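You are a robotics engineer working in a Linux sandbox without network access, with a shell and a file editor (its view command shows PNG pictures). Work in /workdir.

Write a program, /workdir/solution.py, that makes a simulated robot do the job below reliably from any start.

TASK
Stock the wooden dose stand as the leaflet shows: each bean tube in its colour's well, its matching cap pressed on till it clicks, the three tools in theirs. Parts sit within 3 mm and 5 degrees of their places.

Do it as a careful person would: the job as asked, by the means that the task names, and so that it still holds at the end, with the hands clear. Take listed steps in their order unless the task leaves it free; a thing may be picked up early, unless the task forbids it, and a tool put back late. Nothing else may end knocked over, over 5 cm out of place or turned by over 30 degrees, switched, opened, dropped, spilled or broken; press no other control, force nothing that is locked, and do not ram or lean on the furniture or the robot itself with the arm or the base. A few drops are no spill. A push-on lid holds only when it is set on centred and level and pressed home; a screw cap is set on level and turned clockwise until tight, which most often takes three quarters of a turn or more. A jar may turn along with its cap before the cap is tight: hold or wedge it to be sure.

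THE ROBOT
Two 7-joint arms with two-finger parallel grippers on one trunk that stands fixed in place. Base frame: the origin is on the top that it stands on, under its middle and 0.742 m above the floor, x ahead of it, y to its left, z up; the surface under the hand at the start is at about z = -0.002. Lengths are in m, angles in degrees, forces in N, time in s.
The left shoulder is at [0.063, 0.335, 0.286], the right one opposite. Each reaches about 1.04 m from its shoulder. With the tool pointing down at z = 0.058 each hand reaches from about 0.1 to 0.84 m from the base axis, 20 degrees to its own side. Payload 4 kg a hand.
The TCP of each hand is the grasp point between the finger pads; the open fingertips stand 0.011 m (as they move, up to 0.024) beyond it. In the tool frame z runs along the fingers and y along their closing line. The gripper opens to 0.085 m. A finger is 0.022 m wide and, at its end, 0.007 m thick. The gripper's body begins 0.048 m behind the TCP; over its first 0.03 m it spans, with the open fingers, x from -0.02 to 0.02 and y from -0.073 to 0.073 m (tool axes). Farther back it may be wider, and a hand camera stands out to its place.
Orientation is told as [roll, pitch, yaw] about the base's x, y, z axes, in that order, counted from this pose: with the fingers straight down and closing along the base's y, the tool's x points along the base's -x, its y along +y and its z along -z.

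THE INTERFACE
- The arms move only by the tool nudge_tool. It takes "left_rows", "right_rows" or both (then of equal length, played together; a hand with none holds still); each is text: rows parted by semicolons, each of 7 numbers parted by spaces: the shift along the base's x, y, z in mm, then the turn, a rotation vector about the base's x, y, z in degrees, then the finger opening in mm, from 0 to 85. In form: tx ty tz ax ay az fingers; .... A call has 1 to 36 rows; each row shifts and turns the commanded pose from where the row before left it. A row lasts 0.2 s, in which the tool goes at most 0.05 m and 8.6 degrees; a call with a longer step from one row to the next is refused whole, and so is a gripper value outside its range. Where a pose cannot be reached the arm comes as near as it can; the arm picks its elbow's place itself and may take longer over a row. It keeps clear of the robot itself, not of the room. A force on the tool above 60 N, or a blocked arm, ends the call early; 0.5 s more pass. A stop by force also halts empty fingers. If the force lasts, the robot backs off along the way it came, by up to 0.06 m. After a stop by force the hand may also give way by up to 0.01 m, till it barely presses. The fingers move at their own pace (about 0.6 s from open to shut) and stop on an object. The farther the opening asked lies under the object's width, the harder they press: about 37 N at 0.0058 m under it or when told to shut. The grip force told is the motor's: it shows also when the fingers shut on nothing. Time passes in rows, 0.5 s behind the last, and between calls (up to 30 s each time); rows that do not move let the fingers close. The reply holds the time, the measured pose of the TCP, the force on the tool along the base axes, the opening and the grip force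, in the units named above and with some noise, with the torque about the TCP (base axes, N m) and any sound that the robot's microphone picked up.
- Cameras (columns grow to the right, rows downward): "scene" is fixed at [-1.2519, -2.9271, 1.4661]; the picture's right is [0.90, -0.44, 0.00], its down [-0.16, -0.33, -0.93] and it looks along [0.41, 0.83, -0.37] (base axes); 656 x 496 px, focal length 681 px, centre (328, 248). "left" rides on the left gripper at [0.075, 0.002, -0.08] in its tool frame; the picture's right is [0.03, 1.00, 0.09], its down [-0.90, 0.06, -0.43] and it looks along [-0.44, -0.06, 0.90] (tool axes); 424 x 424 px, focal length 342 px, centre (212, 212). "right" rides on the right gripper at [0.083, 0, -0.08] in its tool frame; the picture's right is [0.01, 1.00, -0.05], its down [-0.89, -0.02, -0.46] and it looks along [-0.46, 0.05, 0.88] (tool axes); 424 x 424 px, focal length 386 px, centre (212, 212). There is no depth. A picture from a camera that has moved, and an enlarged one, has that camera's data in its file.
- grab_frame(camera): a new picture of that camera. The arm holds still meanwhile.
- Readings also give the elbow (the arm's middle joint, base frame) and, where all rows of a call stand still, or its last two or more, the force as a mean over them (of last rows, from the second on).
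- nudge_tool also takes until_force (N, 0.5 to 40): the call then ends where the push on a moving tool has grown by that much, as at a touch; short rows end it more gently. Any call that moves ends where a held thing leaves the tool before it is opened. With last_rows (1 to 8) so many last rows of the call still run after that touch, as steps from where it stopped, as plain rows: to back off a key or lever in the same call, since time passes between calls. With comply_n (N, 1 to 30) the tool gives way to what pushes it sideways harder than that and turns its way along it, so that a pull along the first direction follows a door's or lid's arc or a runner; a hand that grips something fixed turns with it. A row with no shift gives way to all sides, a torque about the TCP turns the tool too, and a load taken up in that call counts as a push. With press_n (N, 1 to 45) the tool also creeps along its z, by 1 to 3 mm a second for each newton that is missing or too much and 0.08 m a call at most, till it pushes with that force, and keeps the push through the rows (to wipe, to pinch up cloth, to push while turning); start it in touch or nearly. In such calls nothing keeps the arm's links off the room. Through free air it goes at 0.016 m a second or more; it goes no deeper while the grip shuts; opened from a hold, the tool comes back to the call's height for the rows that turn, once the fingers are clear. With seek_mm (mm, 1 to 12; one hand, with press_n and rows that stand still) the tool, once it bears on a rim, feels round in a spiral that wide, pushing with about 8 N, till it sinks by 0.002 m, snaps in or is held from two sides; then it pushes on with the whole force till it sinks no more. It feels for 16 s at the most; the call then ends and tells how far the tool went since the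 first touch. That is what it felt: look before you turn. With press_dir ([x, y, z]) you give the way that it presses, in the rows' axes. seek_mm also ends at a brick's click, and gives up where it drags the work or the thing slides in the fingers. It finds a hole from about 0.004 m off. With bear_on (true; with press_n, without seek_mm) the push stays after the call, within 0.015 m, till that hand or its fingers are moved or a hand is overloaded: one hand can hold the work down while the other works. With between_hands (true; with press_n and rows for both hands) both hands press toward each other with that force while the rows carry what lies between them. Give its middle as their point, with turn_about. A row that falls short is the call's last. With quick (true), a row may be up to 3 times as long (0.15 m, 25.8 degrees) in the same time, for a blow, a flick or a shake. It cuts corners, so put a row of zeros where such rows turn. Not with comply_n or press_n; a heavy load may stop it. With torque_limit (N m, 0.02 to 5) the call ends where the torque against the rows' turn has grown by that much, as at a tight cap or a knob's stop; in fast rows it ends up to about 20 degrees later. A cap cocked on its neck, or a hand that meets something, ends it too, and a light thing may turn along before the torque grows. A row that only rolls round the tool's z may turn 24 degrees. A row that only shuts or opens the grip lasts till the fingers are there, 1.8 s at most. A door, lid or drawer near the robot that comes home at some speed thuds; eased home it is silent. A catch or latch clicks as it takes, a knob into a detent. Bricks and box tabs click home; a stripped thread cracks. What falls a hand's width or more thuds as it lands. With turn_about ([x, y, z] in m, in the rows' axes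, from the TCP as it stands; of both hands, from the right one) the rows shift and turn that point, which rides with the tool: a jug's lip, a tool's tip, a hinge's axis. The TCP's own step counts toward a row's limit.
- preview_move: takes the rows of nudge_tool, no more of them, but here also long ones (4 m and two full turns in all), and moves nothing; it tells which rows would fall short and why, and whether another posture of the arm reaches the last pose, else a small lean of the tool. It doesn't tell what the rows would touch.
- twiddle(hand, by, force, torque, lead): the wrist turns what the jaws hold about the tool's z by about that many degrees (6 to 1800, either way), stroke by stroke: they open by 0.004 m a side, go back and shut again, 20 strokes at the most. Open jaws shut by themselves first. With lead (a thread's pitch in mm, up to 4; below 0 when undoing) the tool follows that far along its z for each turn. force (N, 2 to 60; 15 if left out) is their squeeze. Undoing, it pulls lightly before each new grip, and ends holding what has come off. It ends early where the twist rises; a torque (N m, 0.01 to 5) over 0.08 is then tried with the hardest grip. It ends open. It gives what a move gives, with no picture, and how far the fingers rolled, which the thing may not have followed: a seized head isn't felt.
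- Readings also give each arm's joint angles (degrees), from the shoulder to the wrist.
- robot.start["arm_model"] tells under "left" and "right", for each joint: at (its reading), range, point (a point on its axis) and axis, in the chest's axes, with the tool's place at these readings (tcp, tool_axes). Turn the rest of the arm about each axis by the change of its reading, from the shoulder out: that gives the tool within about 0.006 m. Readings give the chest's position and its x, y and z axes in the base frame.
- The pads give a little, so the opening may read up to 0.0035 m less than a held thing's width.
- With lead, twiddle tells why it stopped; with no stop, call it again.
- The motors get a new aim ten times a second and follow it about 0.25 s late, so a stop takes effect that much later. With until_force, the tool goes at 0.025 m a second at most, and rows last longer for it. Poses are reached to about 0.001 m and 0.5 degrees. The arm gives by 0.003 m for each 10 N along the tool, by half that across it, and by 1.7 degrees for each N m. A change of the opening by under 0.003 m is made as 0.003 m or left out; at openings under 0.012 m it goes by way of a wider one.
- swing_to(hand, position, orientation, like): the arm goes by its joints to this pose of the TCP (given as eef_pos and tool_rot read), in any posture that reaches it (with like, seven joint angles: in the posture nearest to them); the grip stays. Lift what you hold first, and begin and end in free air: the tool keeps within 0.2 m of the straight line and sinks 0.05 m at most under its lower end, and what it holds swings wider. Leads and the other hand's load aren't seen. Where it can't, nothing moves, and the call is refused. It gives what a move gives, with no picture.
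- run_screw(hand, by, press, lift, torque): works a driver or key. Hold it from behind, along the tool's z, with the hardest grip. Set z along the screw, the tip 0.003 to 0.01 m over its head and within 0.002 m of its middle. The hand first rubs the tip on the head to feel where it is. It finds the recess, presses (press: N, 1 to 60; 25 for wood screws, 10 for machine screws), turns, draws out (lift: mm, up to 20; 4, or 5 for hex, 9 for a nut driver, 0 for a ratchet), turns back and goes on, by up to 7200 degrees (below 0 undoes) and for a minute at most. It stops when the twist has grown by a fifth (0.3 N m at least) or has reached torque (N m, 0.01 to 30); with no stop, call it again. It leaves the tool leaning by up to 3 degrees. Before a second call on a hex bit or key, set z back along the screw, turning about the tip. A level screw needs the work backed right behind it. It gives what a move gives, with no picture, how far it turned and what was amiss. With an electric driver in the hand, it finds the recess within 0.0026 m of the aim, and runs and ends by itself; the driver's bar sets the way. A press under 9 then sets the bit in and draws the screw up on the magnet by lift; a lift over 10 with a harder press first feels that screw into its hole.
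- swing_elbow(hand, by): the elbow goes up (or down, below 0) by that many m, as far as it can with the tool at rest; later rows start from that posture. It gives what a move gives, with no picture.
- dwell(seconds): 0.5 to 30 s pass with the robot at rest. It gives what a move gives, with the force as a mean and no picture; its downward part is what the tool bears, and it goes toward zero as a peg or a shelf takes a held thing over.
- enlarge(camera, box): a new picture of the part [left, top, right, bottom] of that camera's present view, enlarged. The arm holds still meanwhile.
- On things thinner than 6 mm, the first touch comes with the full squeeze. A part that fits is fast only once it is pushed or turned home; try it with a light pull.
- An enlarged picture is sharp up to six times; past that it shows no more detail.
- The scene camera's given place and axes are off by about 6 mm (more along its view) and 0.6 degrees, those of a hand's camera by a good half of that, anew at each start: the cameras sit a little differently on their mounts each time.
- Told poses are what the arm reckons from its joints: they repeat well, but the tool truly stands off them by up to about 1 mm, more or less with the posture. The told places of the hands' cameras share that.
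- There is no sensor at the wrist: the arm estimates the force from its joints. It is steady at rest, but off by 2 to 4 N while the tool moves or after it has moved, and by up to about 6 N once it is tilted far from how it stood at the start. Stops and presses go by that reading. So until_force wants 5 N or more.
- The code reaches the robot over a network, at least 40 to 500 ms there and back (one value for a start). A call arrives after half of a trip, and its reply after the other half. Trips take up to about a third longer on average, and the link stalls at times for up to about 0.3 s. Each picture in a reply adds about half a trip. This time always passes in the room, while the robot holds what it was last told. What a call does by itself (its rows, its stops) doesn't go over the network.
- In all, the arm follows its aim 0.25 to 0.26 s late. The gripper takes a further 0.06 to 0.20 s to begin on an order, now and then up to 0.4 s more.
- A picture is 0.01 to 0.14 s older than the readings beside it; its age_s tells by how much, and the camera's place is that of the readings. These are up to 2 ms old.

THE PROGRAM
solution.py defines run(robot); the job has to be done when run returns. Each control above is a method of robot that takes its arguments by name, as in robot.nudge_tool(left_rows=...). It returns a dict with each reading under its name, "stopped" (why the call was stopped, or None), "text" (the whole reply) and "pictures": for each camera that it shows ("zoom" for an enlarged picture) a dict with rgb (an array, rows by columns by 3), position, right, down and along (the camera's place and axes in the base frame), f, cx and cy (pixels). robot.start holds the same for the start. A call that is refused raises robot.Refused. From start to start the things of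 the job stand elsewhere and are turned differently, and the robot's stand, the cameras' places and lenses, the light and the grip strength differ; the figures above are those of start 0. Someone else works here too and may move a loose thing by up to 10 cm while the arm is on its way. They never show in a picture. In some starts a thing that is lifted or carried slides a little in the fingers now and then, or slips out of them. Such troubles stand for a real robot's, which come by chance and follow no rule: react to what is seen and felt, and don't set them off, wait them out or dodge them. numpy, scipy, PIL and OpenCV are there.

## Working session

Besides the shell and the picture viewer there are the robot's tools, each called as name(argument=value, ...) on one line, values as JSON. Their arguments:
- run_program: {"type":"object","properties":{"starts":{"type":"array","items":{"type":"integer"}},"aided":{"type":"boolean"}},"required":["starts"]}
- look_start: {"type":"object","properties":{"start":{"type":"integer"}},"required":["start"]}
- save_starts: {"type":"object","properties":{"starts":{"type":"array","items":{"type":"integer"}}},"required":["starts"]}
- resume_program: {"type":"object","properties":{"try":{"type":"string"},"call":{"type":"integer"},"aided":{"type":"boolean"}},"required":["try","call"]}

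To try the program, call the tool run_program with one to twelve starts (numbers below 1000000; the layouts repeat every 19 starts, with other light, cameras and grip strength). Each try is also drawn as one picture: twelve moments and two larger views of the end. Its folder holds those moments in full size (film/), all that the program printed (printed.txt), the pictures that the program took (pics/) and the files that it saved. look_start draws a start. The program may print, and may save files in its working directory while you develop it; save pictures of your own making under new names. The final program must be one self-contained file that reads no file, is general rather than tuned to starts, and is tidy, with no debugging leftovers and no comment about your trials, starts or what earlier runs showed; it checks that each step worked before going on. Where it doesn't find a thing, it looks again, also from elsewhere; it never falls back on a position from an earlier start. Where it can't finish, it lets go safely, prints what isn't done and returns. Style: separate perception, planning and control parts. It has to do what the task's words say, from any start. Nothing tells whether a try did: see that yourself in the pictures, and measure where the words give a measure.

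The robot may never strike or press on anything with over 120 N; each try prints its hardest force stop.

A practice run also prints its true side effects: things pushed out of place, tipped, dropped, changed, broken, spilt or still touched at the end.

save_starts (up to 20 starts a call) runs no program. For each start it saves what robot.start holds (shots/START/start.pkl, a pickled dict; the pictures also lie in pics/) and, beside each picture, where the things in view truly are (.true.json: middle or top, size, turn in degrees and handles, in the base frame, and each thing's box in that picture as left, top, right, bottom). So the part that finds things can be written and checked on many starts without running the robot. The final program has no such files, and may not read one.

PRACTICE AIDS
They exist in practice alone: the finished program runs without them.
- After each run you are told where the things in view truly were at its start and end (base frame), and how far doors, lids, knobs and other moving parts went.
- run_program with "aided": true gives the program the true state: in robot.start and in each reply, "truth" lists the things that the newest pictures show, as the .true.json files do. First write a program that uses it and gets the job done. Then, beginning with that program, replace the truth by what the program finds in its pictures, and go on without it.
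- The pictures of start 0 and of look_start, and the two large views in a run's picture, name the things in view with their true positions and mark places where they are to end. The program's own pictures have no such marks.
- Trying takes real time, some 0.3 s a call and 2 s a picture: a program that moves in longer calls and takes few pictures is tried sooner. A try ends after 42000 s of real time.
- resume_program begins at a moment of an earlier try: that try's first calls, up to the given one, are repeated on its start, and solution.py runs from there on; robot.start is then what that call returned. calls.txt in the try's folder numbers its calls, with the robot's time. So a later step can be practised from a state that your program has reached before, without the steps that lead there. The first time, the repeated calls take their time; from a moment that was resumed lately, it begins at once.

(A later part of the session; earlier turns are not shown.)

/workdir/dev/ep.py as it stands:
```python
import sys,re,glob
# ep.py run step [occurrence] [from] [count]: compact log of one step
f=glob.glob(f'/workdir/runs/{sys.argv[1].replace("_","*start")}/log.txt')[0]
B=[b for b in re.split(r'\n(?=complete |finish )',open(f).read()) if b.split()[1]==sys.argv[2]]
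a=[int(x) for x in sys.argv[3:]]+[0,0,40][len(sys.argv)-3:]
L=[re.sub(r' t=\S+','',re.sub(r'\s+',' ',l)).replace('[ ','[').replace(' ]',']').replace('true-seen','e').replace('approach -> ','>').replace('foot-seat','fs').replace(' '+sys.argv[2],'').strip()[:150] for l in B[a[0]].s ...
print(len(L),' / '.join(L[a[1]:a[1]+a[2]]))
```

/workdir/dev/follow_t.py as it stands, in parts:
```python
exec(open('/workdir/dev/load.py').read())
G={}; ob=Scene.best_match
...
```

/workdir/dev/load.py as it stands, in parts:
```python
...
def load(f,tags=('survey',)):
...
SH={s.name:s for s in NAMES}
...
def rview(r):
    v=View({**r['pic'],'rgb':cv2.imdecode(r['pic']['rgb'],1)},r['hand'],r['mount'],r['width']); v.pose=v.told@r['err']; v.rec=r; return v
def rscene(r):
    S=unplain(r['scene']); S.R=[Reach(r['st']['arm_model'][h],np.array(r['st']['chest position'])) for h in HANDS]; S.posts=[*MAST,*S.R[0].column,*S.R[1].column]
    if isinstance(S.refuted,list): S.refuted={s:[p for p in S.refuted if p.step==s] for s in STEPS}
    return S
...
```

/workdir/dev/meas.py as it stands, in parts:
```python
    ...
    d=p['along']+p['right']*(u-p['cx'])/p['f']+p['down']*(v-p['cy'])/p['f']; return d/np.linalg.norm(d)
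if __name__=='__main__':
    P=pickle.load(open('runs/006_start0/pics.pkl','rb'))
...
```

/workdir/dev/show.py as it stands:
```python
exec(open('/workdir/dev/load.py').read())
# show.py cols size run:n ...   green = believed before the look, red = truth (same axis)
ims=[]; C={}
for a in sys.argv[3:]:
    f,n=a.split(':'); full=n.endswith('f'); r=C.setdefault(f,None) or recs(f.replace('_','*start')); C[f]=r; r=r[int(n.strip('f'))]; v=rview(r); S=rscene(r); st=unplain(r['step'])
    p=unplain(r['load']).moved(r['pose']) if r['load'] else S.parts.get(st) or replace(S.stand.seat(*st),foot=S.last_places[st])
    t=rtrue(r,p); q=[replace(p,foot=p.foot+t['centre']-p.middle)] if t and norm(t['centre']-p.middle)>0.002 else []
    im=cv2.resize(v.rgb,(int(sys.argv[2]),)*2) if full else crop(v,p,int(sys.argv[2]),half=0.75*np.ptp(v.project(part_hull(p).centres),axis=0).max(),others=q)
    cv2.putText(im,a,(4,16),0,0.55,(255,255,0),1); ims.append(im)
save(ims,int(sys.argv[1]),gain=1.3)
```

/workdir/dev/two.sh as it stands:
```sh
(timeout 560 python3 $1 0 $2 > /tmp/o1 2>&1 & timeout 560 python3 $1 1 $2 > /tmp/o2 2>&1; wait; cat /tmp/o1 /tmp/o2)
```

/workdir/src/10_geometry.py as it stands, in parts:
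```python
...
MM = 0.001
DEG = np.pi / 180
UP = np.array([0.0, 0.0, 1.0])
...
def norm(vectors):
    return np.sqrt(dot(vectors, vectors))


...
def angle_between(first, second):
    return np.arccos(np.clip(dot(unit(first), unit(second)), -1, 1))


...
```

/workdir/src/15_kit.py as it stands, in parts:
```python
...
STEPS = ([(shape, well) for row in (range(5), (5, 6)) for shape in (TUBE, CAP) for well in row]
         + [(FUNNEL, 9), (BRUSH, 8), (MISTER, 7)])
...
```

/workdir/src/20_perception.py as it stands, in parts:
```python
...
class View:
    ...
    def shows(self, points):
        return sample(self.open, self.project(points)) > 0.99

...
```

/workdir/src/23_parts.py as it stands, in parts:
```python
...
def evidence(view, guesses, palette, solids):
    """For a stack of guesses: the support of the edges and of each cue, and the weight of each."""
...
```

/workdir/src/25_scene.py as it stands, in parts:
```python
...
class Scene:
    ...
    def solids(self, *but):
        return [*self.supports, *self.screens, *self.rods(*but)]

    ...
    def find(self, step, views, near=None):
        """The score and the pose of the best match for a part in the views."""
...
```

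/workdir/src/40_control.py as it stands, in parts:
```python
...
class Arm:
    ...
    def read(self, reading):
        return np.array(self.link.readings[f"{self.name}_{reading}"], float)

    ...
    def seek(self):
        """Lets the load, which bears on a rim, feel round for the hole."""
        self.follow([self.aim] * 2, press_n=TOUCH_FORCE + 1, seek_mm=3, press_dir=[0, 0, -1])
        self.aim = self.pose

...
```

```bash
cd /workdir && cat >> dev/load.py <<'E'
class Recs:
    """Indexed access to a rec.pkl"""
    def __init__(s,name):
        p=glob.glob(f"/workdir/runs/{name.replace('_','*start')}/rec.pkl")[0]; s.f=open(p,'rb'); s.st=pickle.load(s.f)
        if not os.path.exists(p+'.idx'):
            I=[]
            while 1:
                o=s.f.tell()
                try: r=pickle.load(s.f)
                except Exception: break
                I.append((o,r['tag'],r['step']))
            pickle.dump(I,open(p+'.idx','wb'))
        s.I=pickle.load(open(p+'.idx','rb'))
    def __len__(s): return len(s.I)
    def __getitem__(s,n):
        if isinstance(n,slice): return [s[i] for i in range(*n.indices(len(s)))]
        s.f.seek(s.I[n][0]); r=pickle.load(s.f); r['st']=s.st; return r
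E
sed -i "s/recs(f.replace('_','\*start'))/Recs(f)/" dev/show.py; python3 dev/show.py 5 340 018_46:24 018_46:26 018_48:88 018_48:90 018_46:449 018_46:440 018_47:21f 018_45:173 018_45:175 018_45:174f; python3 dev/ep.py 018_46 cap2 0 4 45
```

```text
424 fetch / >left [-228. -45.] m-0.82 o0.051 / follow v1367-1367 True 1.05 moved [1.5 -0.7 0.3] e [-0.6 0. -0.] tilt 0 [0.009 -0.028 -1.] / follow v1368-1368 True 0.95 moved [1.5 -2. 0.1] e [-2.1 2. -0.2] tilt 0 [0.007 -0.026 -1.] / fetch / >left [-228. -45.] m-0.85 o0.051 / follow v1369-1369 True 1.04 moved [-1.4 1.1 0.2] e [-0.7 0.9 -0.4] tilt 0 [0.007 -0.026 -1.] / follow v1370-1370 True 0.95 moved [1.5 -1.4 -0.2] e [-2.3 2.3 -0.2] tilt 0 [0.005 -0.023 -1.] / insert / > / lay_over / >left [84. 44.] m1.17 o0.041 / feel True off [0.4 -0.5 19.1] / find v1371-1374 0.96@[0.409 -0.198 0.007] ax[0.1 0.99 0.] e [1.8 -0.1 0.5] tilt 90 1s / fetch / >right [-96. -36.] m0.24 o0.051 / follow v1375-1375 True 1.04 moved [0.7 -0.9 -0.3] e [1. 0.8 0.7] tilt 90 [0.118 0.993 -0.] / follow v1376-1376 True 1.08 moved [0. 0. -0.3] e [1. 0.7 1.] tilt 90 [0.122 0.993 -0.001] / insert / DEVDROP@[0.442 -0.037 0.14] ax[-0.22 0.47 0.86] / yellow cap: dev drop / search / stand v1377-1380 True moved 2.3 / follow cap3 v1377-1380 False 0.00 moved [0. 0. 0.] e [-4.6 -4.4 8.8] tilt 125 / find v1377-1380 0.39 tube0@[0.332 0.069 0.027] ax[0.59 -0.14 0.8] e [5.4 -53.1 25.1] tilt 0 3s / find v1377-1380 0.81@[0.392 -0.028 -0.002] ax[0. -0. 1.] e [0.1 1.2 9.1] tilt 125 0s / find v1377-1380 0.46 cap3@[0.377 -0.006 -0.002] ax[0. -0. 1.] e [1.7 -0. 0.4] tilt 0 4s / find v1381-1384 0.79@[0.391 -0.027 0.006] ax[0.4 -0.72 0.57] e [0.7 0.5 0.6] tilt 125 4s / fetch / > / fetch -> False / make_room / >right [-1. -0.] m2.08 o0.000 stroke [0.016 0.009 0.] / feel False off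 [0.1 0.4 2.3] / yellow cap: the fingertips did not find it / search / find v1385-1388 0.35 tube0@[0.332 0.072 0.026] ax[0.52 -0.26 0.82] e [4.9 -56.1 25.7] tilt 0 4s / find v1385-1388 0.77@[0.39 -0.027 0.006] ax[-0.4 0.71 -0.57] e [1.6 0.1 0.6] tilt 126 5s / find v1385-1388 0.67 cap3@[0.378 -0.006 -0.003] ax[0. 0. -1.] e [1.3 0.4 1.3] tilt 0 5s / find v1389-1392 0.77@[0.391 -0.027 0.007] ax[-0.41 0.71 -0.57] e [1.3 -0.1 0.2] tilt 126 4s / fetch / > / fetch -> False / make_room / >right [-0. -0.] m2.07 o0.000 stroke [0.016 0.009 0.]
```

View /workdir/dev/s.png

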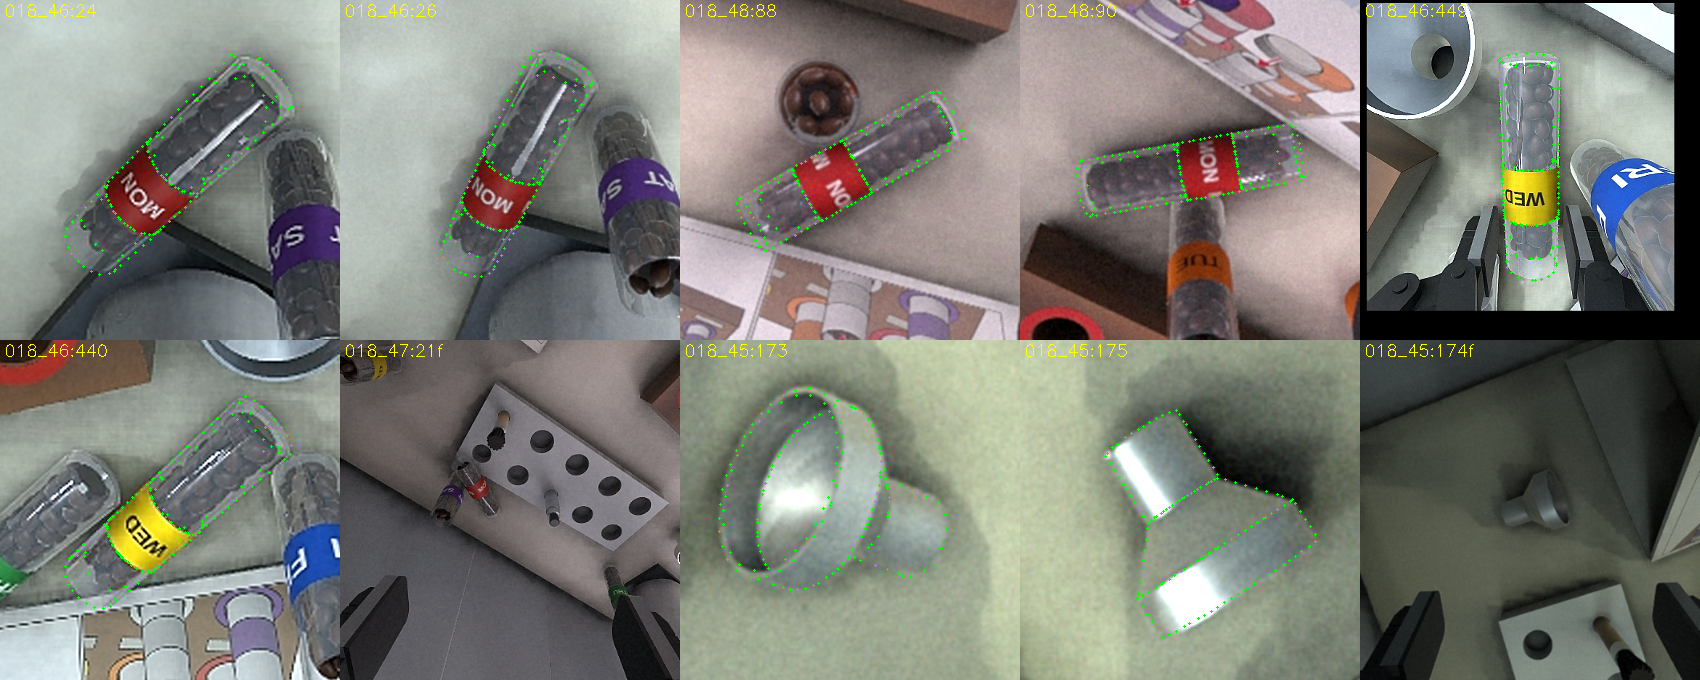

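```bash
cd /workdir && cat > dev/mkeps.py <<'E'
# builds dev/eps/*.pkl: groups of look_around views in which the step's part is not standing upright
exec(open('/workdir/dev/load.py').read())
os.makedirs('/workdir/dev/eps',exist_ok=True)
for name in sys.argv[1:]:
    log=open(glob.glob(f"/workdir/runs/{name.replace('_','*start')}/log.txt")[0]).read(); R=Recs(name); seen={}
    for m in re.finditer(r'find v(\d+)-(\d+) (\S+) ([a-z]+)(\d)@\[(.*?)\] ax\[(.*?)\] true-seen \[(.*?)\] tilt (\d+)',log):
        a,b=int(m[1]),int(m[2]); st=(m[4],int(m[5])); mid,ax,e=(np.array(m[i].split(),float) for i in (6,7,8)); tilt=int(m[9])
        if a<18 or b-a>4 or b-a<2 or norm(e)>12 or (tilt<5 and st[0] not in('cap','funnel')): continue
        c=mid+e*MM; key=(st,tuple((c/0.01).round()),tilt); seen[key]=seen.get(key,0)+1
        if seen[key]>2: continue
        pickle.dump(dict(recs=R[a:b+1],step=st,centre=c,tilt=tilt),open(f'/workdir/dev/eps/{name}_{a:04d}_{st[0]}{st[1]}.pkl','wb'))
E
python3 dev/mkeps.py 018_45 018_46 018_47 018_48 016_20; ls dev/eps | wc -l; cat > dev/eps_t.py <<'E'
exec(open('/workdir/dev/load.py').read())
def episode(f):
    d=pickle.load(open(f,'rb')); S=rscene(d['recs'][0]); st=(SH[d['step'][0]],d['step'][1]); S.parts.pop(st,None); S.refuted={s:[] for s in STEPS}
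    return d,S,st,[rview(r) for r in d['recs']]
if __name__=='__main__':
  for f in sorted(glob.glob(f'/workdir/dev/eps/*{sys.argv[2] if len(sys.argv)>2 else ""}*.pkl'))[int(sys.argv[1])::2]:
    d,S,st,V=episode(f); t=time.time(); s,p=S.find(st,V); t=time.time()-t
    su,w=sum(np.array(evidence(v,p[None],S.palette,S.solids(st))) for v in V if v.shows(p.middle))[:,:,0] if s else np.ones((2,1))
    print(f[17:-4].ljust(20),'%.2f err %4.1f tilt %3d/%3d d %.2f %.0fs'%(s,norm(p.middle-d['centre'])/MM,angle_between(p.axis,UP)/DEG,d['tilt'],norm(V[0].eye-d['centre']),t),(su/(w+1e-6)).round(2),w.round(1))
E
sh dev/two.sh dev/eps_t.py | sort -t_ -k4,4.3 -s
```

```text
92
016_20_0086_brush8   0.90 err  0.4 tilt  88/ 89 d 0.36 6s [0.49 1.   0.92 0.95] [3.2 2.2 3.3 2.7]
016_20_0100_brush8   1.29 err  0.7 tilt  88/ 89 d 0.26 3s [0.66 1.   1.   1.  ] [4.  4.  4.  3.1]
018_45_0285_brush8   1.13 err  2.0 tilt  90/ 90 d 0.26 6s [0.64 1.   1.   1.  ] [4. 4. 4. 3.]
018_46_0830_brush8   1.44 err  2.4 tilt  88/ 89 d 0.34 3s [0.73 1.   1.   1.  ] [4.  4.  4.  2.9]
018_46_0840_brush8   1.26 err  1.7 tilt  88/ 89 d 0.26 2s [0.67 1.   0.91 1.  ] [4.  4.  4.  3.2]
018_47_0240_brush8   1.17 err  1.2 tilt  88/ 89 d 0.26 4s [0.61 1.   0.95 1.  ] [3.9 4.  3.9 3.1]
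018_47_0250_brush8   1.23 err  1.8 tilt  88/ 89 d 0.26 3s [0.63 1.   1.   1.  ] [4.  4.  4.  2.8]
018_48_0204_brush8   1.31 err  0.7 tilt  88/ 89 d 0.40 4s [0.67 1.   1.   1.  ] [4. 4. 4. 3.]
018_48_0222_brush8   1.42 err  0.9 tilt  88/ 89 d 0.30 3s [0.73 1.   1.   1.  ] [4.  4.  4.  2.9]
016_20_0090_brush8   0.36 err 77.5 tilt  88/ 89 d 0.26 8s [0.28 0.74 0.59 1.  ] [3.3 2.9 3.7 1.6]
018_45_0281_brush8   1.17 err  1.4 tilt  90/ 90 d 0.37 7s [0.66 1.   0.99 1.  ] [4.  4.  4.  2.9]
018_45_0291_brush8   1.28 err  1.3 tilt  88/ 89 d 0.26 3s [0.66 1.   1.   1.  ] [4.  4.  4.  2.9]
018_46_0834_brush8   1.27 err  1.9 tilt  88/ 89 d 0.26 3s [0.65 1.   1.   1.  ] [4.  4.  4.  2.4]
018_47_0236_brush8   1.11 err  1.5 tilt  88/ 89 d 0.42 5s [0.58 0.98 0.99 1.  ] [3.9 3.7 4.  2.8]
018_47_0244_brush8   1.18 err  1.0 tilt  88/ 89 d 0.26 4s [0.61 0.99 0.99 1.  ] [3.9 3.9 4.  3.2]
018_48_0208_brush8   1.35 err  1.0 tilt  88/ 89 d 0.26 3s [0.69 1.   0.99 1.  ] [4.  4.  4.  2.8]
018_48_0228_brush8   1.37 err  0.5 tilt  88/ 89 d 0.26 2s [0.7 1.  1.  1. ] [4.  4.  4.  2.7]
018_45_0036_cap0     1.11 err  1.0 tilt   0/  0 d 0.26 1s [0.88 1.  ] [4. 4.]
018_45_0050_cap1     1.15 err  1.5 tilt   0/  0 d 0.26 1s [0.9 1. ] [4. 4.]
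018_45_0064_cap2     1.13 err  0.5 tilt   0/  0 d 0.26 1s [0.89 1.  ] [4. 4.]
018_46_1377_cap2     0.81 err  1.9 tilt  56/125 d 0.40 6s [0.8 1. ] [3.5 4. ]
018_46_1381_cap2     0.79 err  1.1 tilt  55/125 d 0.26 6s [0.78 0.99] [4. 4.]
018_46_1385_cap3     0.44 err  2.0 tilt   0/  0 d 0.41 5s [0.41 0.71] [2.8 3. ]
018_46_1393_cap2     0.72 err  9.7 tilt   0/127 d 0.40 0s [0.59 0.85] [3.7 3.9]
018_46_1442_cap2     0.80 err  2.7 tilt  54/128 d 0.40 6s [0.79 1.  ] [3.6 3.8]
018_46_1489_cap2     0.95 err  1.6 tilt  90/ 90 d 0.26 2s [0.81 1.  ] [4. 4.]
018_46_1509_cap2     1.16 err  1.6 tilt   0/  0 d 0.26 1s [0.91 1.  ] [4. 4.]
018_46_1537_cap2     1.13 err  1.6 tilt   0/  0 d 0.26 1s [0.89 1.  ] [4. 4.]
018_46_1565_cap2     1.15 err  1.4 tilt   0/  0 d 0.26 0s [0.9 1. ] [4. 4.]
018_47_0221_cap2     1.04 err  1.8 tilt   0/  0 d 0.26 0s [0.82 1.  ] [4. 4.]
018_48_0140_cap0     0.90 err  0.6 tilt   0/  0 d 0.27 0s [0.71 1.  ] [3.8 4. ]
018_48_0154_cap1     0.89 err  0.9 tilt   0/  0 d 0.26 0s [0.71 0.99] [3.1 3.3]
018_48_0162_cap1     0.95 err  0.9 tilt   0/  0 d 0.37 1s [0.76 0.97] [2.8 3.1]
018_48_0182_cap2     1.11 err  2.2 tilt   0/180 d 0.26 1s [0.87 1.  ] [4. 4.]
018_45_0032_cap0     1.13 err  0.6 tilt   0/  0 d 0.39 1s [0.9  0.93] [4. 4.]
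018_45_0046_cap1     1.17 err  1.9 tilt   0/  0 d 0.39 1s [0.92 1.  ] [4. 4.]
018_45_0060_cap2     1.14 err  1.6 tilt   0/  0 d 0.40 1s [0.9  0.99] [4. 4.]
018_46_1371_cap2     0.96 err  1.9 tilt  89/ 90 d 0.27 2s [0.82 1.  ] [4. 4.]
018_46_1377_cap3     0.30 err  1.6 tilt   0/  0 d 0.41 6s [0.31 0.66] [2.9 3.2]
018_46_1385_cap2     0.78 err  1.3 tilt  54/126 d 0.40 6s [0.77 1.  ] [3.9 4. ]
018_46_1389_cap2     0.79 err  1.7 tilt  55/126 d 0.26 6s [0.78 0.99] [4. 4.]
018_46_1397_cap2     0.78 err  1.1 tilt  54/127 d 0.26 7s [0.78 1.  ] [4. 4.]
018_46_1456_cap2     0.76 err 10.0 tilt   0/128 d 0.25 0s [0.61 0.89] [3.1 3.4]
018_46_1495_cap2     0.97 err  1.5 tilt  89/ 90 d 0.26 1s [0.82 1.  ] [4. 4.]
018_46_1523_cap2     1.13 err  1.9 tilt   0/  0 d 0.26 0s [0.89 1.  ] [4. 4.]
018_46_1551_cap2     1.14 err  1.7 tilt   0/  0 d 0.26 0s [0.9 1. ] [4. 4.]
018_46_1571_cap2     1.13 err  2.0 tilt   0/  0 d 0.26 1s [0.89 1.  ] [4. 4.]
018_47_0217_cap2     1.10 err  1.9 tilt   0/  0 d 0.34 1s [0.87 0.98] [4. 4.]
018_48_0136_cap0     0.97 err  0.5 tilt   0/  0 d 0.35 0s [0.77 1.  ] [3.7 3.9]
018_48_0150_cap1     0.93 err  1.3 tilt   0/  0 d 0.38 0s [0.74 0.99] [2.8 3. ]
018_48_0158_cap1     0.88 err  0.9 tilt   0/  0 d 0.27 0s [0.7 1. ] [2.9 3.2]
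018_48_0178_cap2     1.11 err  2.2 tilt   0/180 d 0.42 0s [0.87 0.98] [4. 4.]
018_48_0189_cap2     0.96 err  1.2 tilt  90/ 90 d 0.27 2s [0.82 1.  ] [4. 4.]
018_45_0169_funnel9  0.77 err  1.2 tilt  70/ 70 d 0.34 7s [0.61 1.  ] [4. 4.]
018_45_0079_funnel9  0.65 err  1.8 tilt  70/ 70 d 0.39 7s [0.53 1.  ] [3.6 3.6]
018_45_0318_mister7  1.03 err  0.4 tilt  89/ 90 d 0.26 4s [0.58 0.94 1.  ] [3.5 2.3 3.7]
018_45_0332_mister7  1.30 err  1.4 tilt  89/ 90 d 0.26 3s [0.71 0.99 1.  ] [3.9 1.7 4. ]
018_46_0863_mister7  1.26 err  1.2 tilt  89/ 90 d 0.26 3s [0.69 1.   1.  ] [3.8 2.1 4. ]
018_46_0883_mister7  1.23 err  0.9 tilt  89/ 90 d 0.26 4s [0.67 1.   1.  ] [4.  2.5 4. ]
018_46_0899_mister7  1.12 err  1.4 tilt  89/ 90 d 0.26 3s [0.62 1.   1.  ] [4.  2.5 4. ]
018_45_0322_mister7  0.97 err  0.5 tilt  89/ 90 d 0.37 4s [0.55 0.97 0.91] [3.4 2.  3.8]
018_45_0338_mister7  1.26 err  0.9 tilt  90/ 90 d 0.26 2s [0.69 0.98 1.  ] [4. 2. 4.]
018_46_0859_mister7  1.18 err  2.4 tilt  89/ 90 d 0.47 4s [0.65 0.99 1.  ] [3.5 2.1 3.9]
018_46_0867_mister7  1.29 err  1.8 tilt  89/ 90 d 0.40 4s [0.71 0.98 1.  ] [3.7 1.6 4. ]
018_46_0887_mister7  1.13 err  1.9 tilt  89/ 90 d 0.40 5s [0.62 1.   1.  ] [4.  2.5 4. ]
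018_46_0905_mister7  1.13 err  1.4 tilt  89/ 90 d 0.26 3s [0.62 0.99 1.  ] [4.  2.6 4. ]
018_47_0299_mister7  0.78 err  1.3 tilt  60/ 57 d 0.25 7s [0.51 0.98 1.  ] [4.  3.4 4. ]
018_46_0020_tube0    0.73 err  1.2 tilt  89/ 90 d 0.43 7s [0.48 0.81 0.99] [3.7 4.  3.7]
018_46_0436_tube2    0.93 err  0.9 tilt  89/ 90 d 0.37 4s [0.58 1.   0.86] [3.8 4.  3.4]
018_46_0440_tube2    0.79 err  0.8 tilt  89/ 90 d 0.26 5s [0.5  1.   0.88] [3.4 3.  3.7]
018_46_0450_tube2    0.90 err  0.7 tilt  89/ 90 d 0.40 3s [0.56 1.   0.91] [3.4 3.  3.5]
018_46_1291_tube2    0.82 err  0.6 tilt  89/ 90 d 0.26 4s [0.53 1.   0.84] [3. 3. 3.]
018_46_1300_tube2    0.84 err  2.2 tilt  89/ 90 d 0.26 4s [0.52 1.   0.97] [4. 4. 4.]
018_46_1318_tube2    0.93 err  1.9 tilt  89/ 90 d 0.26 1s [0.57 1.   0.99] [4. 4. 4.]
018_47_0020_tube0    0.42 err  3.8 tilt  63/ 72 d 0.39 5s [0.38 0.85 0.83] [3.6 3.5 3.5]
018_47_0150_tube2    0.79 err  1.9 tilt  89/ 90 d 0.36 5s [0.5  0.97 0.94] [3.5 3.1 3.9]
018_47_0158_tube2    0.83 err  1.9 tilt  89/ 90 d 0.40 6s [0.53 0.96 0.94] [3.5 4.  3.5]
018_47_0176_tube2    0.80 err  1.3 tilt  89/ 90 d 0.40 6s [0.51 0.96 0.93] [3.5 4.  3.5]
018_47_0202_tube2    0.84 err  1.7 tilt  89/ 90 d 0.27 5s [0.52 1.   0.99] [4. 4. 4.]
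018_48_0020_tube0    0.66 err  2.3 tilt  89/ 90 d 0.41 5s [0.44 0.86 0.91] [3.5 3.2 3.5]
018_48_0100_tube0    0.78 err  1.1 tilt  89/ 90 d 0.26 4s [0.52 0.84 0.93] [4. 4. 4.]
018_46_0024_tube0    0.81 err  1.0 tilt  89/ 90 d 0.26 6s [0.54 0.8  0.92] [4. 4. 4.]
018_46_0436_tube3    0.76 err  0.8 tilt  89/ 90 d 0.37 7s [0.49 0.94 0.91] [3.9 4.  3.9]
018_46_0444_tube2    0.74 err  1.0 tilt  89/ 90 d 0.26 5s [0.48 0.97 0.91] [3.6 3.1 3.8]
018_46_0470_tube3    0.79 err  1.0 tilt  89/ 90 d 0.26 4s [0.5  0.94 0.93] [4. 4. 4.]
018_46_1296_tube2    0.87 err  2.5 tilt  89/ 90 d 0.40 5s [0.53 1.   0.99] [4. 4. 4.]
018_46_1312_tube2    0.83 err  1.9 tilt  89/ 90 d 0.27 5s [0.52 1.   0.94] [4. 4. 4.]
018_47_0096_tube0    0.40 err  5.0 tilt  63/ 72 d 0.31 4s [0.37 0.81 0.88] [3.8 3.9 3.9]
018_47_0154_tube2    0.84 err  1.9 tilt  89/ 90 d 0.26 6s [0.53 0.98 0.97] [4. 4. 4.]
018_47_0172_tube2    0.77 err  1.8 tilt  89/ 90 d 0.27 7s [0.48 1.   0.98] [3.5 3.  3.9]
018_47_0190_tube2    0.79 err  1.4 tilt  89/ 90 d 0.27 6s [0.49 0.98 0.98] [3.5 3.  3.8]
018_48_0038_tube0    0.63 err  1.3 tilt  89/ 90 d 0.41 5s [0.43 0.82 0.93] [3.6 3.3 3.6]
```

```bash
cd /workdir && (python3 dev/ep.py 018_46 cap1 0 0 30; python3 dev/ep.py 018_46 tube2 1 38 40;  python3 dev/ep.py 018_48 brush8 0 0 60; python3 dev/ep.py 018_48 cap1 0 7 40) | sed 's/fetch \/ > \/ fetch -> False/NOPICK/g; s/ \/ find v[0-9-]* 0.[0-4][0-9] tube0[^/]*//g' | cut -c1-2600
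```

```text
121 complete / fetch / >left [-150. -24.] m0.97 o0.051 / follow v764-764 True 1.06 moved [1.9 0.5 -0.2] e [0.7 -1.2 0.1] tilt 0 [0.015 -0.03 -0.999] / fetch / >left [48. 45.] m-0.85 o0.051 / follow v765-765 True 1.14 moved [-0.3 -0.8 -0.3] e [1. -0.4 0.5] tilt 0 / fetch / >left [-150. -24.] m0.97 o0.051 / follow v766-766 True 1.07 moved [0.2 0.6 -0.1] e [0.9 -1. 0.6] tilt 0 [0.016 -0.029 -0.999] / fetch / >left [48. 45.] m-0.85 o0.051 / follow v767-767 True 1.13 moved [-0.2 -0.6 -0.3] e [1.1 -0.4 0.9] tilt 0 / fetch / >left [-150. -24.] m0.97 o0.051 / follow v768-768 True 1.07 moved [-0.2 0.3 -0.] e [1.3 -0.7 0.9] tilt 0 [0.017 -0.028 -0.999] / fetch / >left [48. 45.] m-0.85 o0.051 / follow v769-769 True 1.13 moved [0.2 -0.4 -0.3] e [1. -0.3 1.2] tilt 0 / fetch / >left [-150. -24.] m0.97 o0.051 / follow v770-770 True 1.08 moved [-0.4 0.1 0.1] e [1.4 -0.4 1.1] tilt 0 [0.017 -0.028 -0.999] / fetch / >left [48. 45.] m-0.85 o0.051 / follow v771-771 True 1.13 moved [0.3 -0.2 -0.3] e [1.1 -0.3 1.5] tilt 0 / fetch / >left [-150. -24.] m0.97 o0.051 / follow v772-772 True 1.07 moved [-0.7 0.1 0.1] e [1.8 -0.3 1.3] tilt 0 [0.017 -0.027 -0.999] / fetch / >left [48. 45.] m-0.85 o0.051
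63 >right [5. -0.] m2.32 o0.000 stroke [-0.018 -0.001 0.] / feel True off [0.7 -0.5 3.6] / find v1312-1315 0.83@[0.436 -0.058 0.003] ax[0.08 -1. 0.] e [1.7 1.1 -0.1] tilt 90 3s / fetch / >right [-85. -0.] m-1.99 o0.035 / follow v1316-1316 True 1.00 moved [0.3 0.1 -0.] e [1.4 1. -0.1] tilt 90 [0.08 -0.997 0.003] / follow v1317-1317 True 0.85 moved [0.1 -0.4 0.1] e [1.3 1.4 -0.2] tilt 90 [0.08 -0.997 0.003] / insert / > / lay_over / >right [-192. 0.] m1.28 o0.035 / feel True off [0.4 -0.3 15.1] / find v1318-1321 0.93@[0.472 -0.393 0.003] ax[-0.98 0.21 0.] e [1.8 -1. -0.1] tilt 90 1s / fetch / >left [-192. 36.] m0.27 o0.045 / follow v1322-1322 True 0.92 moved [1.3 0.1 -0.] e [0.5 -1.1 -0.] tilt 90 [-0.978 0.208 0.005] / follow v1323-1323 True 1.14 moved [0.2 -0. -0.1] e [0.4 -1.1 0.1] tilt 90 [-0.978 0.208 0.006] / insert / >left [-18. -54.] m0.22 o0.035 / stand v1324-1324 True moved 2.1 / sight v1324 SLID [2.3 -0. -1.5] 0.0deg e [-2. 0.6 0.3] tilt 0 fs [1.3 -1.9 38.6] / >left [30. -54.] m0.30 o0.035 / OFFSET [-1.1 -1.5 1.5] / feel True off [-0.4 0.1 7.5] / follow v1325-1325 True 0.84 moved [-0.3 -0.9 0.] e [0.1 -0.1 -0.1] tilt 0
81 complete / fetch / >left [-156. -0.] m1.28 o0.034 / follow v202-202 True 1.26 moved [-0.1 -0.4 -0.] e [-0.6 -1.3 0.7] tilt 0 / follow v203-203 True 1.19 moved [0.1 -0.2 -0.1] e [-0.7 -1.1 0.7] tilt 0 / insert / TEXT ['heard: thud'] F [0.4, 3.5, 0.0] / DEVDROP@[0.469 0.194 0.197] ax[-0.01 -0. 1.] / brush: dev drop / search / find v204-207 1.31@[0.467 0.163 0.005] ax[-0.15 -0.99 0.02] e [-0.5 -0.1 0.3] tilt 89 4s / find v208-211 1.35@[0.466 0.163 0.005] ax[-0.15 -0.99 0.02] e [-0.3 -0.1 0.4] tilt 89 1s / fetch / >left [-98. 36.] m0.37 o0.034 / follow v212-212 True 1.43 moved [-0. 0.7 0.] e [-0.2 -0.7 0.4] tilt 89 [-0.146 -0.989 0.02] / follow v213-213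 True 1.38 moved [0.2 -0.1 0.] e [-0.4 -0.6 0.3] tilt 89 [-0.147 -0.989 0.02] / insert / >left [72. -53.] m1.18 o0.024 / stand v214-214 True moved 1.4 / sight v214 SLID [1.9 -0. 0.8] 1.5deg e [-0.4 -1.3 0.2] tilt 0 fs [0.9 -0.4 38.8] / >left [72. -51.] m1.22 o0.024 / OFFSET [1. -1.9 -1.2] / feel True off [-0.3 0.1 35.2] / sight v215 SLID [-2.5 0. -1.1] 0.7deg e [-0.4 0.7 0.9] tilt 1 fs [-4.4 -1.8 26.1] / >left [66. -52.] m1.22 o0.024 / OFFSET [-0.7 -1.7 0.9] / feel True off [0.3 -0.2 34.2] / stand v216-216 True moved 1.7 / sight v216 e [0.5 0.7 0.9] tilt 1 fs [1.9 -2.3 26.1] / >left [72. -52.] m1.21 o0.024 / OFFSET [0. -1.3 -0.] / feel True off [-0.1 -0.3 32.] / sight v217 SLID [16.1 0. 3.] 9.0deg e [-3.2 -6.9 -1.4] tilt 1 fs [14.6 -1.3 27.] / >left [84. -43.] m1.23 o0.024 / OFFSET [-1.5 0.9 1.4] / feel True off [-0. 0.5 35.] / sight v218 adj [0. -0. -1.] 0.0deg e [-1.1 -7.4 0.9] tilt 10 fs [3.1 0.4 26.1] / >left [84. -43.] m1.23 o0.024 / OFFSET [0.8 -0.1 -0.7] / feel True off [0. -0.5 34.4] / SEEK went [1.4 1.7 3.3] / sight v219 SLID [3.2 -0. 3.] 0.7deg e [-1.4 -10.9 0.9] tilt 12 fs [3.3 1.3 26.1] / >left [90. -42.] m1.20 o0.024 / OFFSET [-1.6 0.4 1.5] / feel True off [0. 0.2 33.8] / SEEK went [2.7 -1.8 2.] / sight v220 SLID [3.9 0. 3.6] 3.0deg e [-1. -12. -0.2] tilt 14 fs [6.3 -1.6 26.3] / >left [-264. -39.] m1.16 o0.024 / OFFSET [-0.4 2.9 0.4] / feel True off [0.2 0. 32.8] / SEEK went [2.3 0.8 5.2] / sight v221 SLID [5.1 -0. 7.1] 4.5deg e [1.2 -14.2 -3.2] tilt 26 fs [6.7 3.1 26.4] / >left [-6. -35.] m1.20 o0.024 / OFFSET [0.1 -2. -0.1] / feel True off [0.2 -0.6 32.5] / SEEK went [-2.3 0.9 9.2] / lay_over / >left [-36. -35.] m2.50 o0.024 / feel True off [0.7 -0.4 6.3] / find v222-225 1.42@[0.19 -0.225 0.005] ax[0.79 -0.61 0.02] e [-0.2 -0.4 0.1] tilt 89 1s
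52 DEVDROP@[0.373 0.067 0.154] ax[-0.01 0. 1.] / orange cap: dev drop / search / find v150-153 0.93@[0.395 0.044 0.046] ax[0. 0. 1.] e [-0.4 -0.3 0.9] tilt 0 0s / find v154-157 0.89@[0.395 0.044 0.046] ax[0. 0. 1.] e [-0.1 -0.4 0.7] tilt 0 1s / NOPICK / make_room / >left [-196. -36.] m-0.65 o0.000 stroke [0.004 -0.015 0.] / feel True off [-0.1 -0.6 4.] / find v158-161 0.88@[0.398 0.036 0.046] ax[0. 0. 1.] e [-0.7 0. 0.9] tilt 0 0s / NOPICK / make_room / > / make_room -> False / orange cap: there is no way to take it / search / find v162-165 0.82@[0.398 0.036 0.046] ax[0. 0. 1.] e [-0.9 0. 0.7] tilt 0 0s / find v166-169 0.75@[0.398 0.036 0.046] ax[0. 0. 1.] e [-0.9 0.1 0.9] tilt 0 0s / fetch / >left [-180. -36.] m-0.19 o0.051 / follow v170-170 True 0.86 moved [-0.1 -0. 0.1] e [-0.8 0.2 0.8] tilt 0 / follow v171-171 True 0.88 moved [0.5 0.2 0.1] e [-1.3 0. 0.8] tilt 0 / insert / >left [-240. -36.] m1.26 o0.041 / sight v172 adj [-0. -0. 0.8] 0.0deg e [-1.1 0.9 -0.1] tilt 0 fs [-0.3 -0.6 21.8] / >left [-240. -36.] m1.25 o0.041 / OFFSET [0.3 -1.2 -0.2] / feel True off [-0.1 -0.2 18.2] / sight v173 SLID [1.8 0. -0.9] 3.0deg e [0.5 -2.1 0.3] tilt 3 fs [1.5 -1.4 9.4] / >left [-240. -39.] m1.25 o0.041 / OFFSET [1.8 0.7 -1.5] / feel True off [0. -0.3 17.6] / sight v174 adj [-0. -0. -0.2] 0.0deg e [0.2 -1.9 0.3] tilt 1 fs [-2.7 1.2 9.4] / >left [-240. -39.] m1.25 o0.041 / OFFSET [-1.6 1.2 1.3] / feel True off [0.9 0.3 8.3]
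```

```bash
cd /workdir && python3 dev/show.py 7 240 018_48:182 018_48:183 018_48:186 018_48:189 018_48:190 018_48:191 018_48:193 018_46:1381 018_46:1382 018_46:764 018_46:765 018_46:1375 018_46:1376 016_21:99; grep -n "fetch tube2" runs/018_start46/log.txt | tail -2; python3 dev/ep.py 018_46 cap2 0 49 22 | cut -c1-1800
```

```text
1120:  fetch tube2 t=11686/8326
1131:  fetch tube2 t=11762/8373
424 feel False off [0.2 0.5 1.8] / yellow cap: the fingertips did not find it / search / find v1393-1396 0.38 tube0@[0.332 0.072 0.026] ax[0.51 -0.25 0.82] e [5. -56.3 26.2] tilt 0 4s / find v1393-1396 0.73@[0.39 -0.025 -0.003] ax[0. -0. 1.] e [2.5 -1.5 9.6] tilt 127 0s / find v1393-1396 0.53 cap3@[0.378 -0.006 -0.003] ax[-0. 0. -1.] e [1.3 -0.1 1.4] tilt 0 5s / find v1397-1400 0.67@[0.391 -0.025 -0.002] ax[0. -0. 1.] e [1. -1.8 9.] tilt 127 4s / fetch / >right [0. 24.] m0.94 o0.051 / follow v1401-1401 True 0.84 moved [0.8 -1.1 0.] e [0.2 -0.7 8.9] tilt 127 / feel True off [0.2 0.5 8.2] / yellow cap: the hand met something on its way down / search / find v1402-1405 0.34 tube0@[0.333 0.072 0.026] ax[0.49 -0.26 0.83] e [4.4 -56.4 26.3] tilt 0 4s / find v1402-1405 0.71@[0.39 -0.027 -0.003] ax[-0. 0. -1.] e [2.2 -0.4 9.5] tilt 126 6s / find v1402-1405 0.41 cap3@[0.378 -0.006 -0.004] ax[0. 0. -1.] e [1.3 0.2 1.5] tilt 0 6s / tour / find v1406-1415 0.64 tube0@[0.119 0.255 0.002] ax[0.19 0.98 0.01] e [2.8 -1.6 0.6] tilt 90 8s / find v1406-1415 0.86@[0.333 -0.034 0.038] ax[0. 0. 1.] e [59.1 7.3 -30.8] tilt 126 1s / find v1406-1415 0.49 cap3@[0.378 -0.005 -0.003] ax[0. -0. 1.] e [1.3 -0.6 0.8] tilt 0 9s / find v1416-1419 0.79@[0.326 -0.038 0.038] ax[0. 0. 1.] e [53.1 31.9 -40.] tilt 0 0s / fetch
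```

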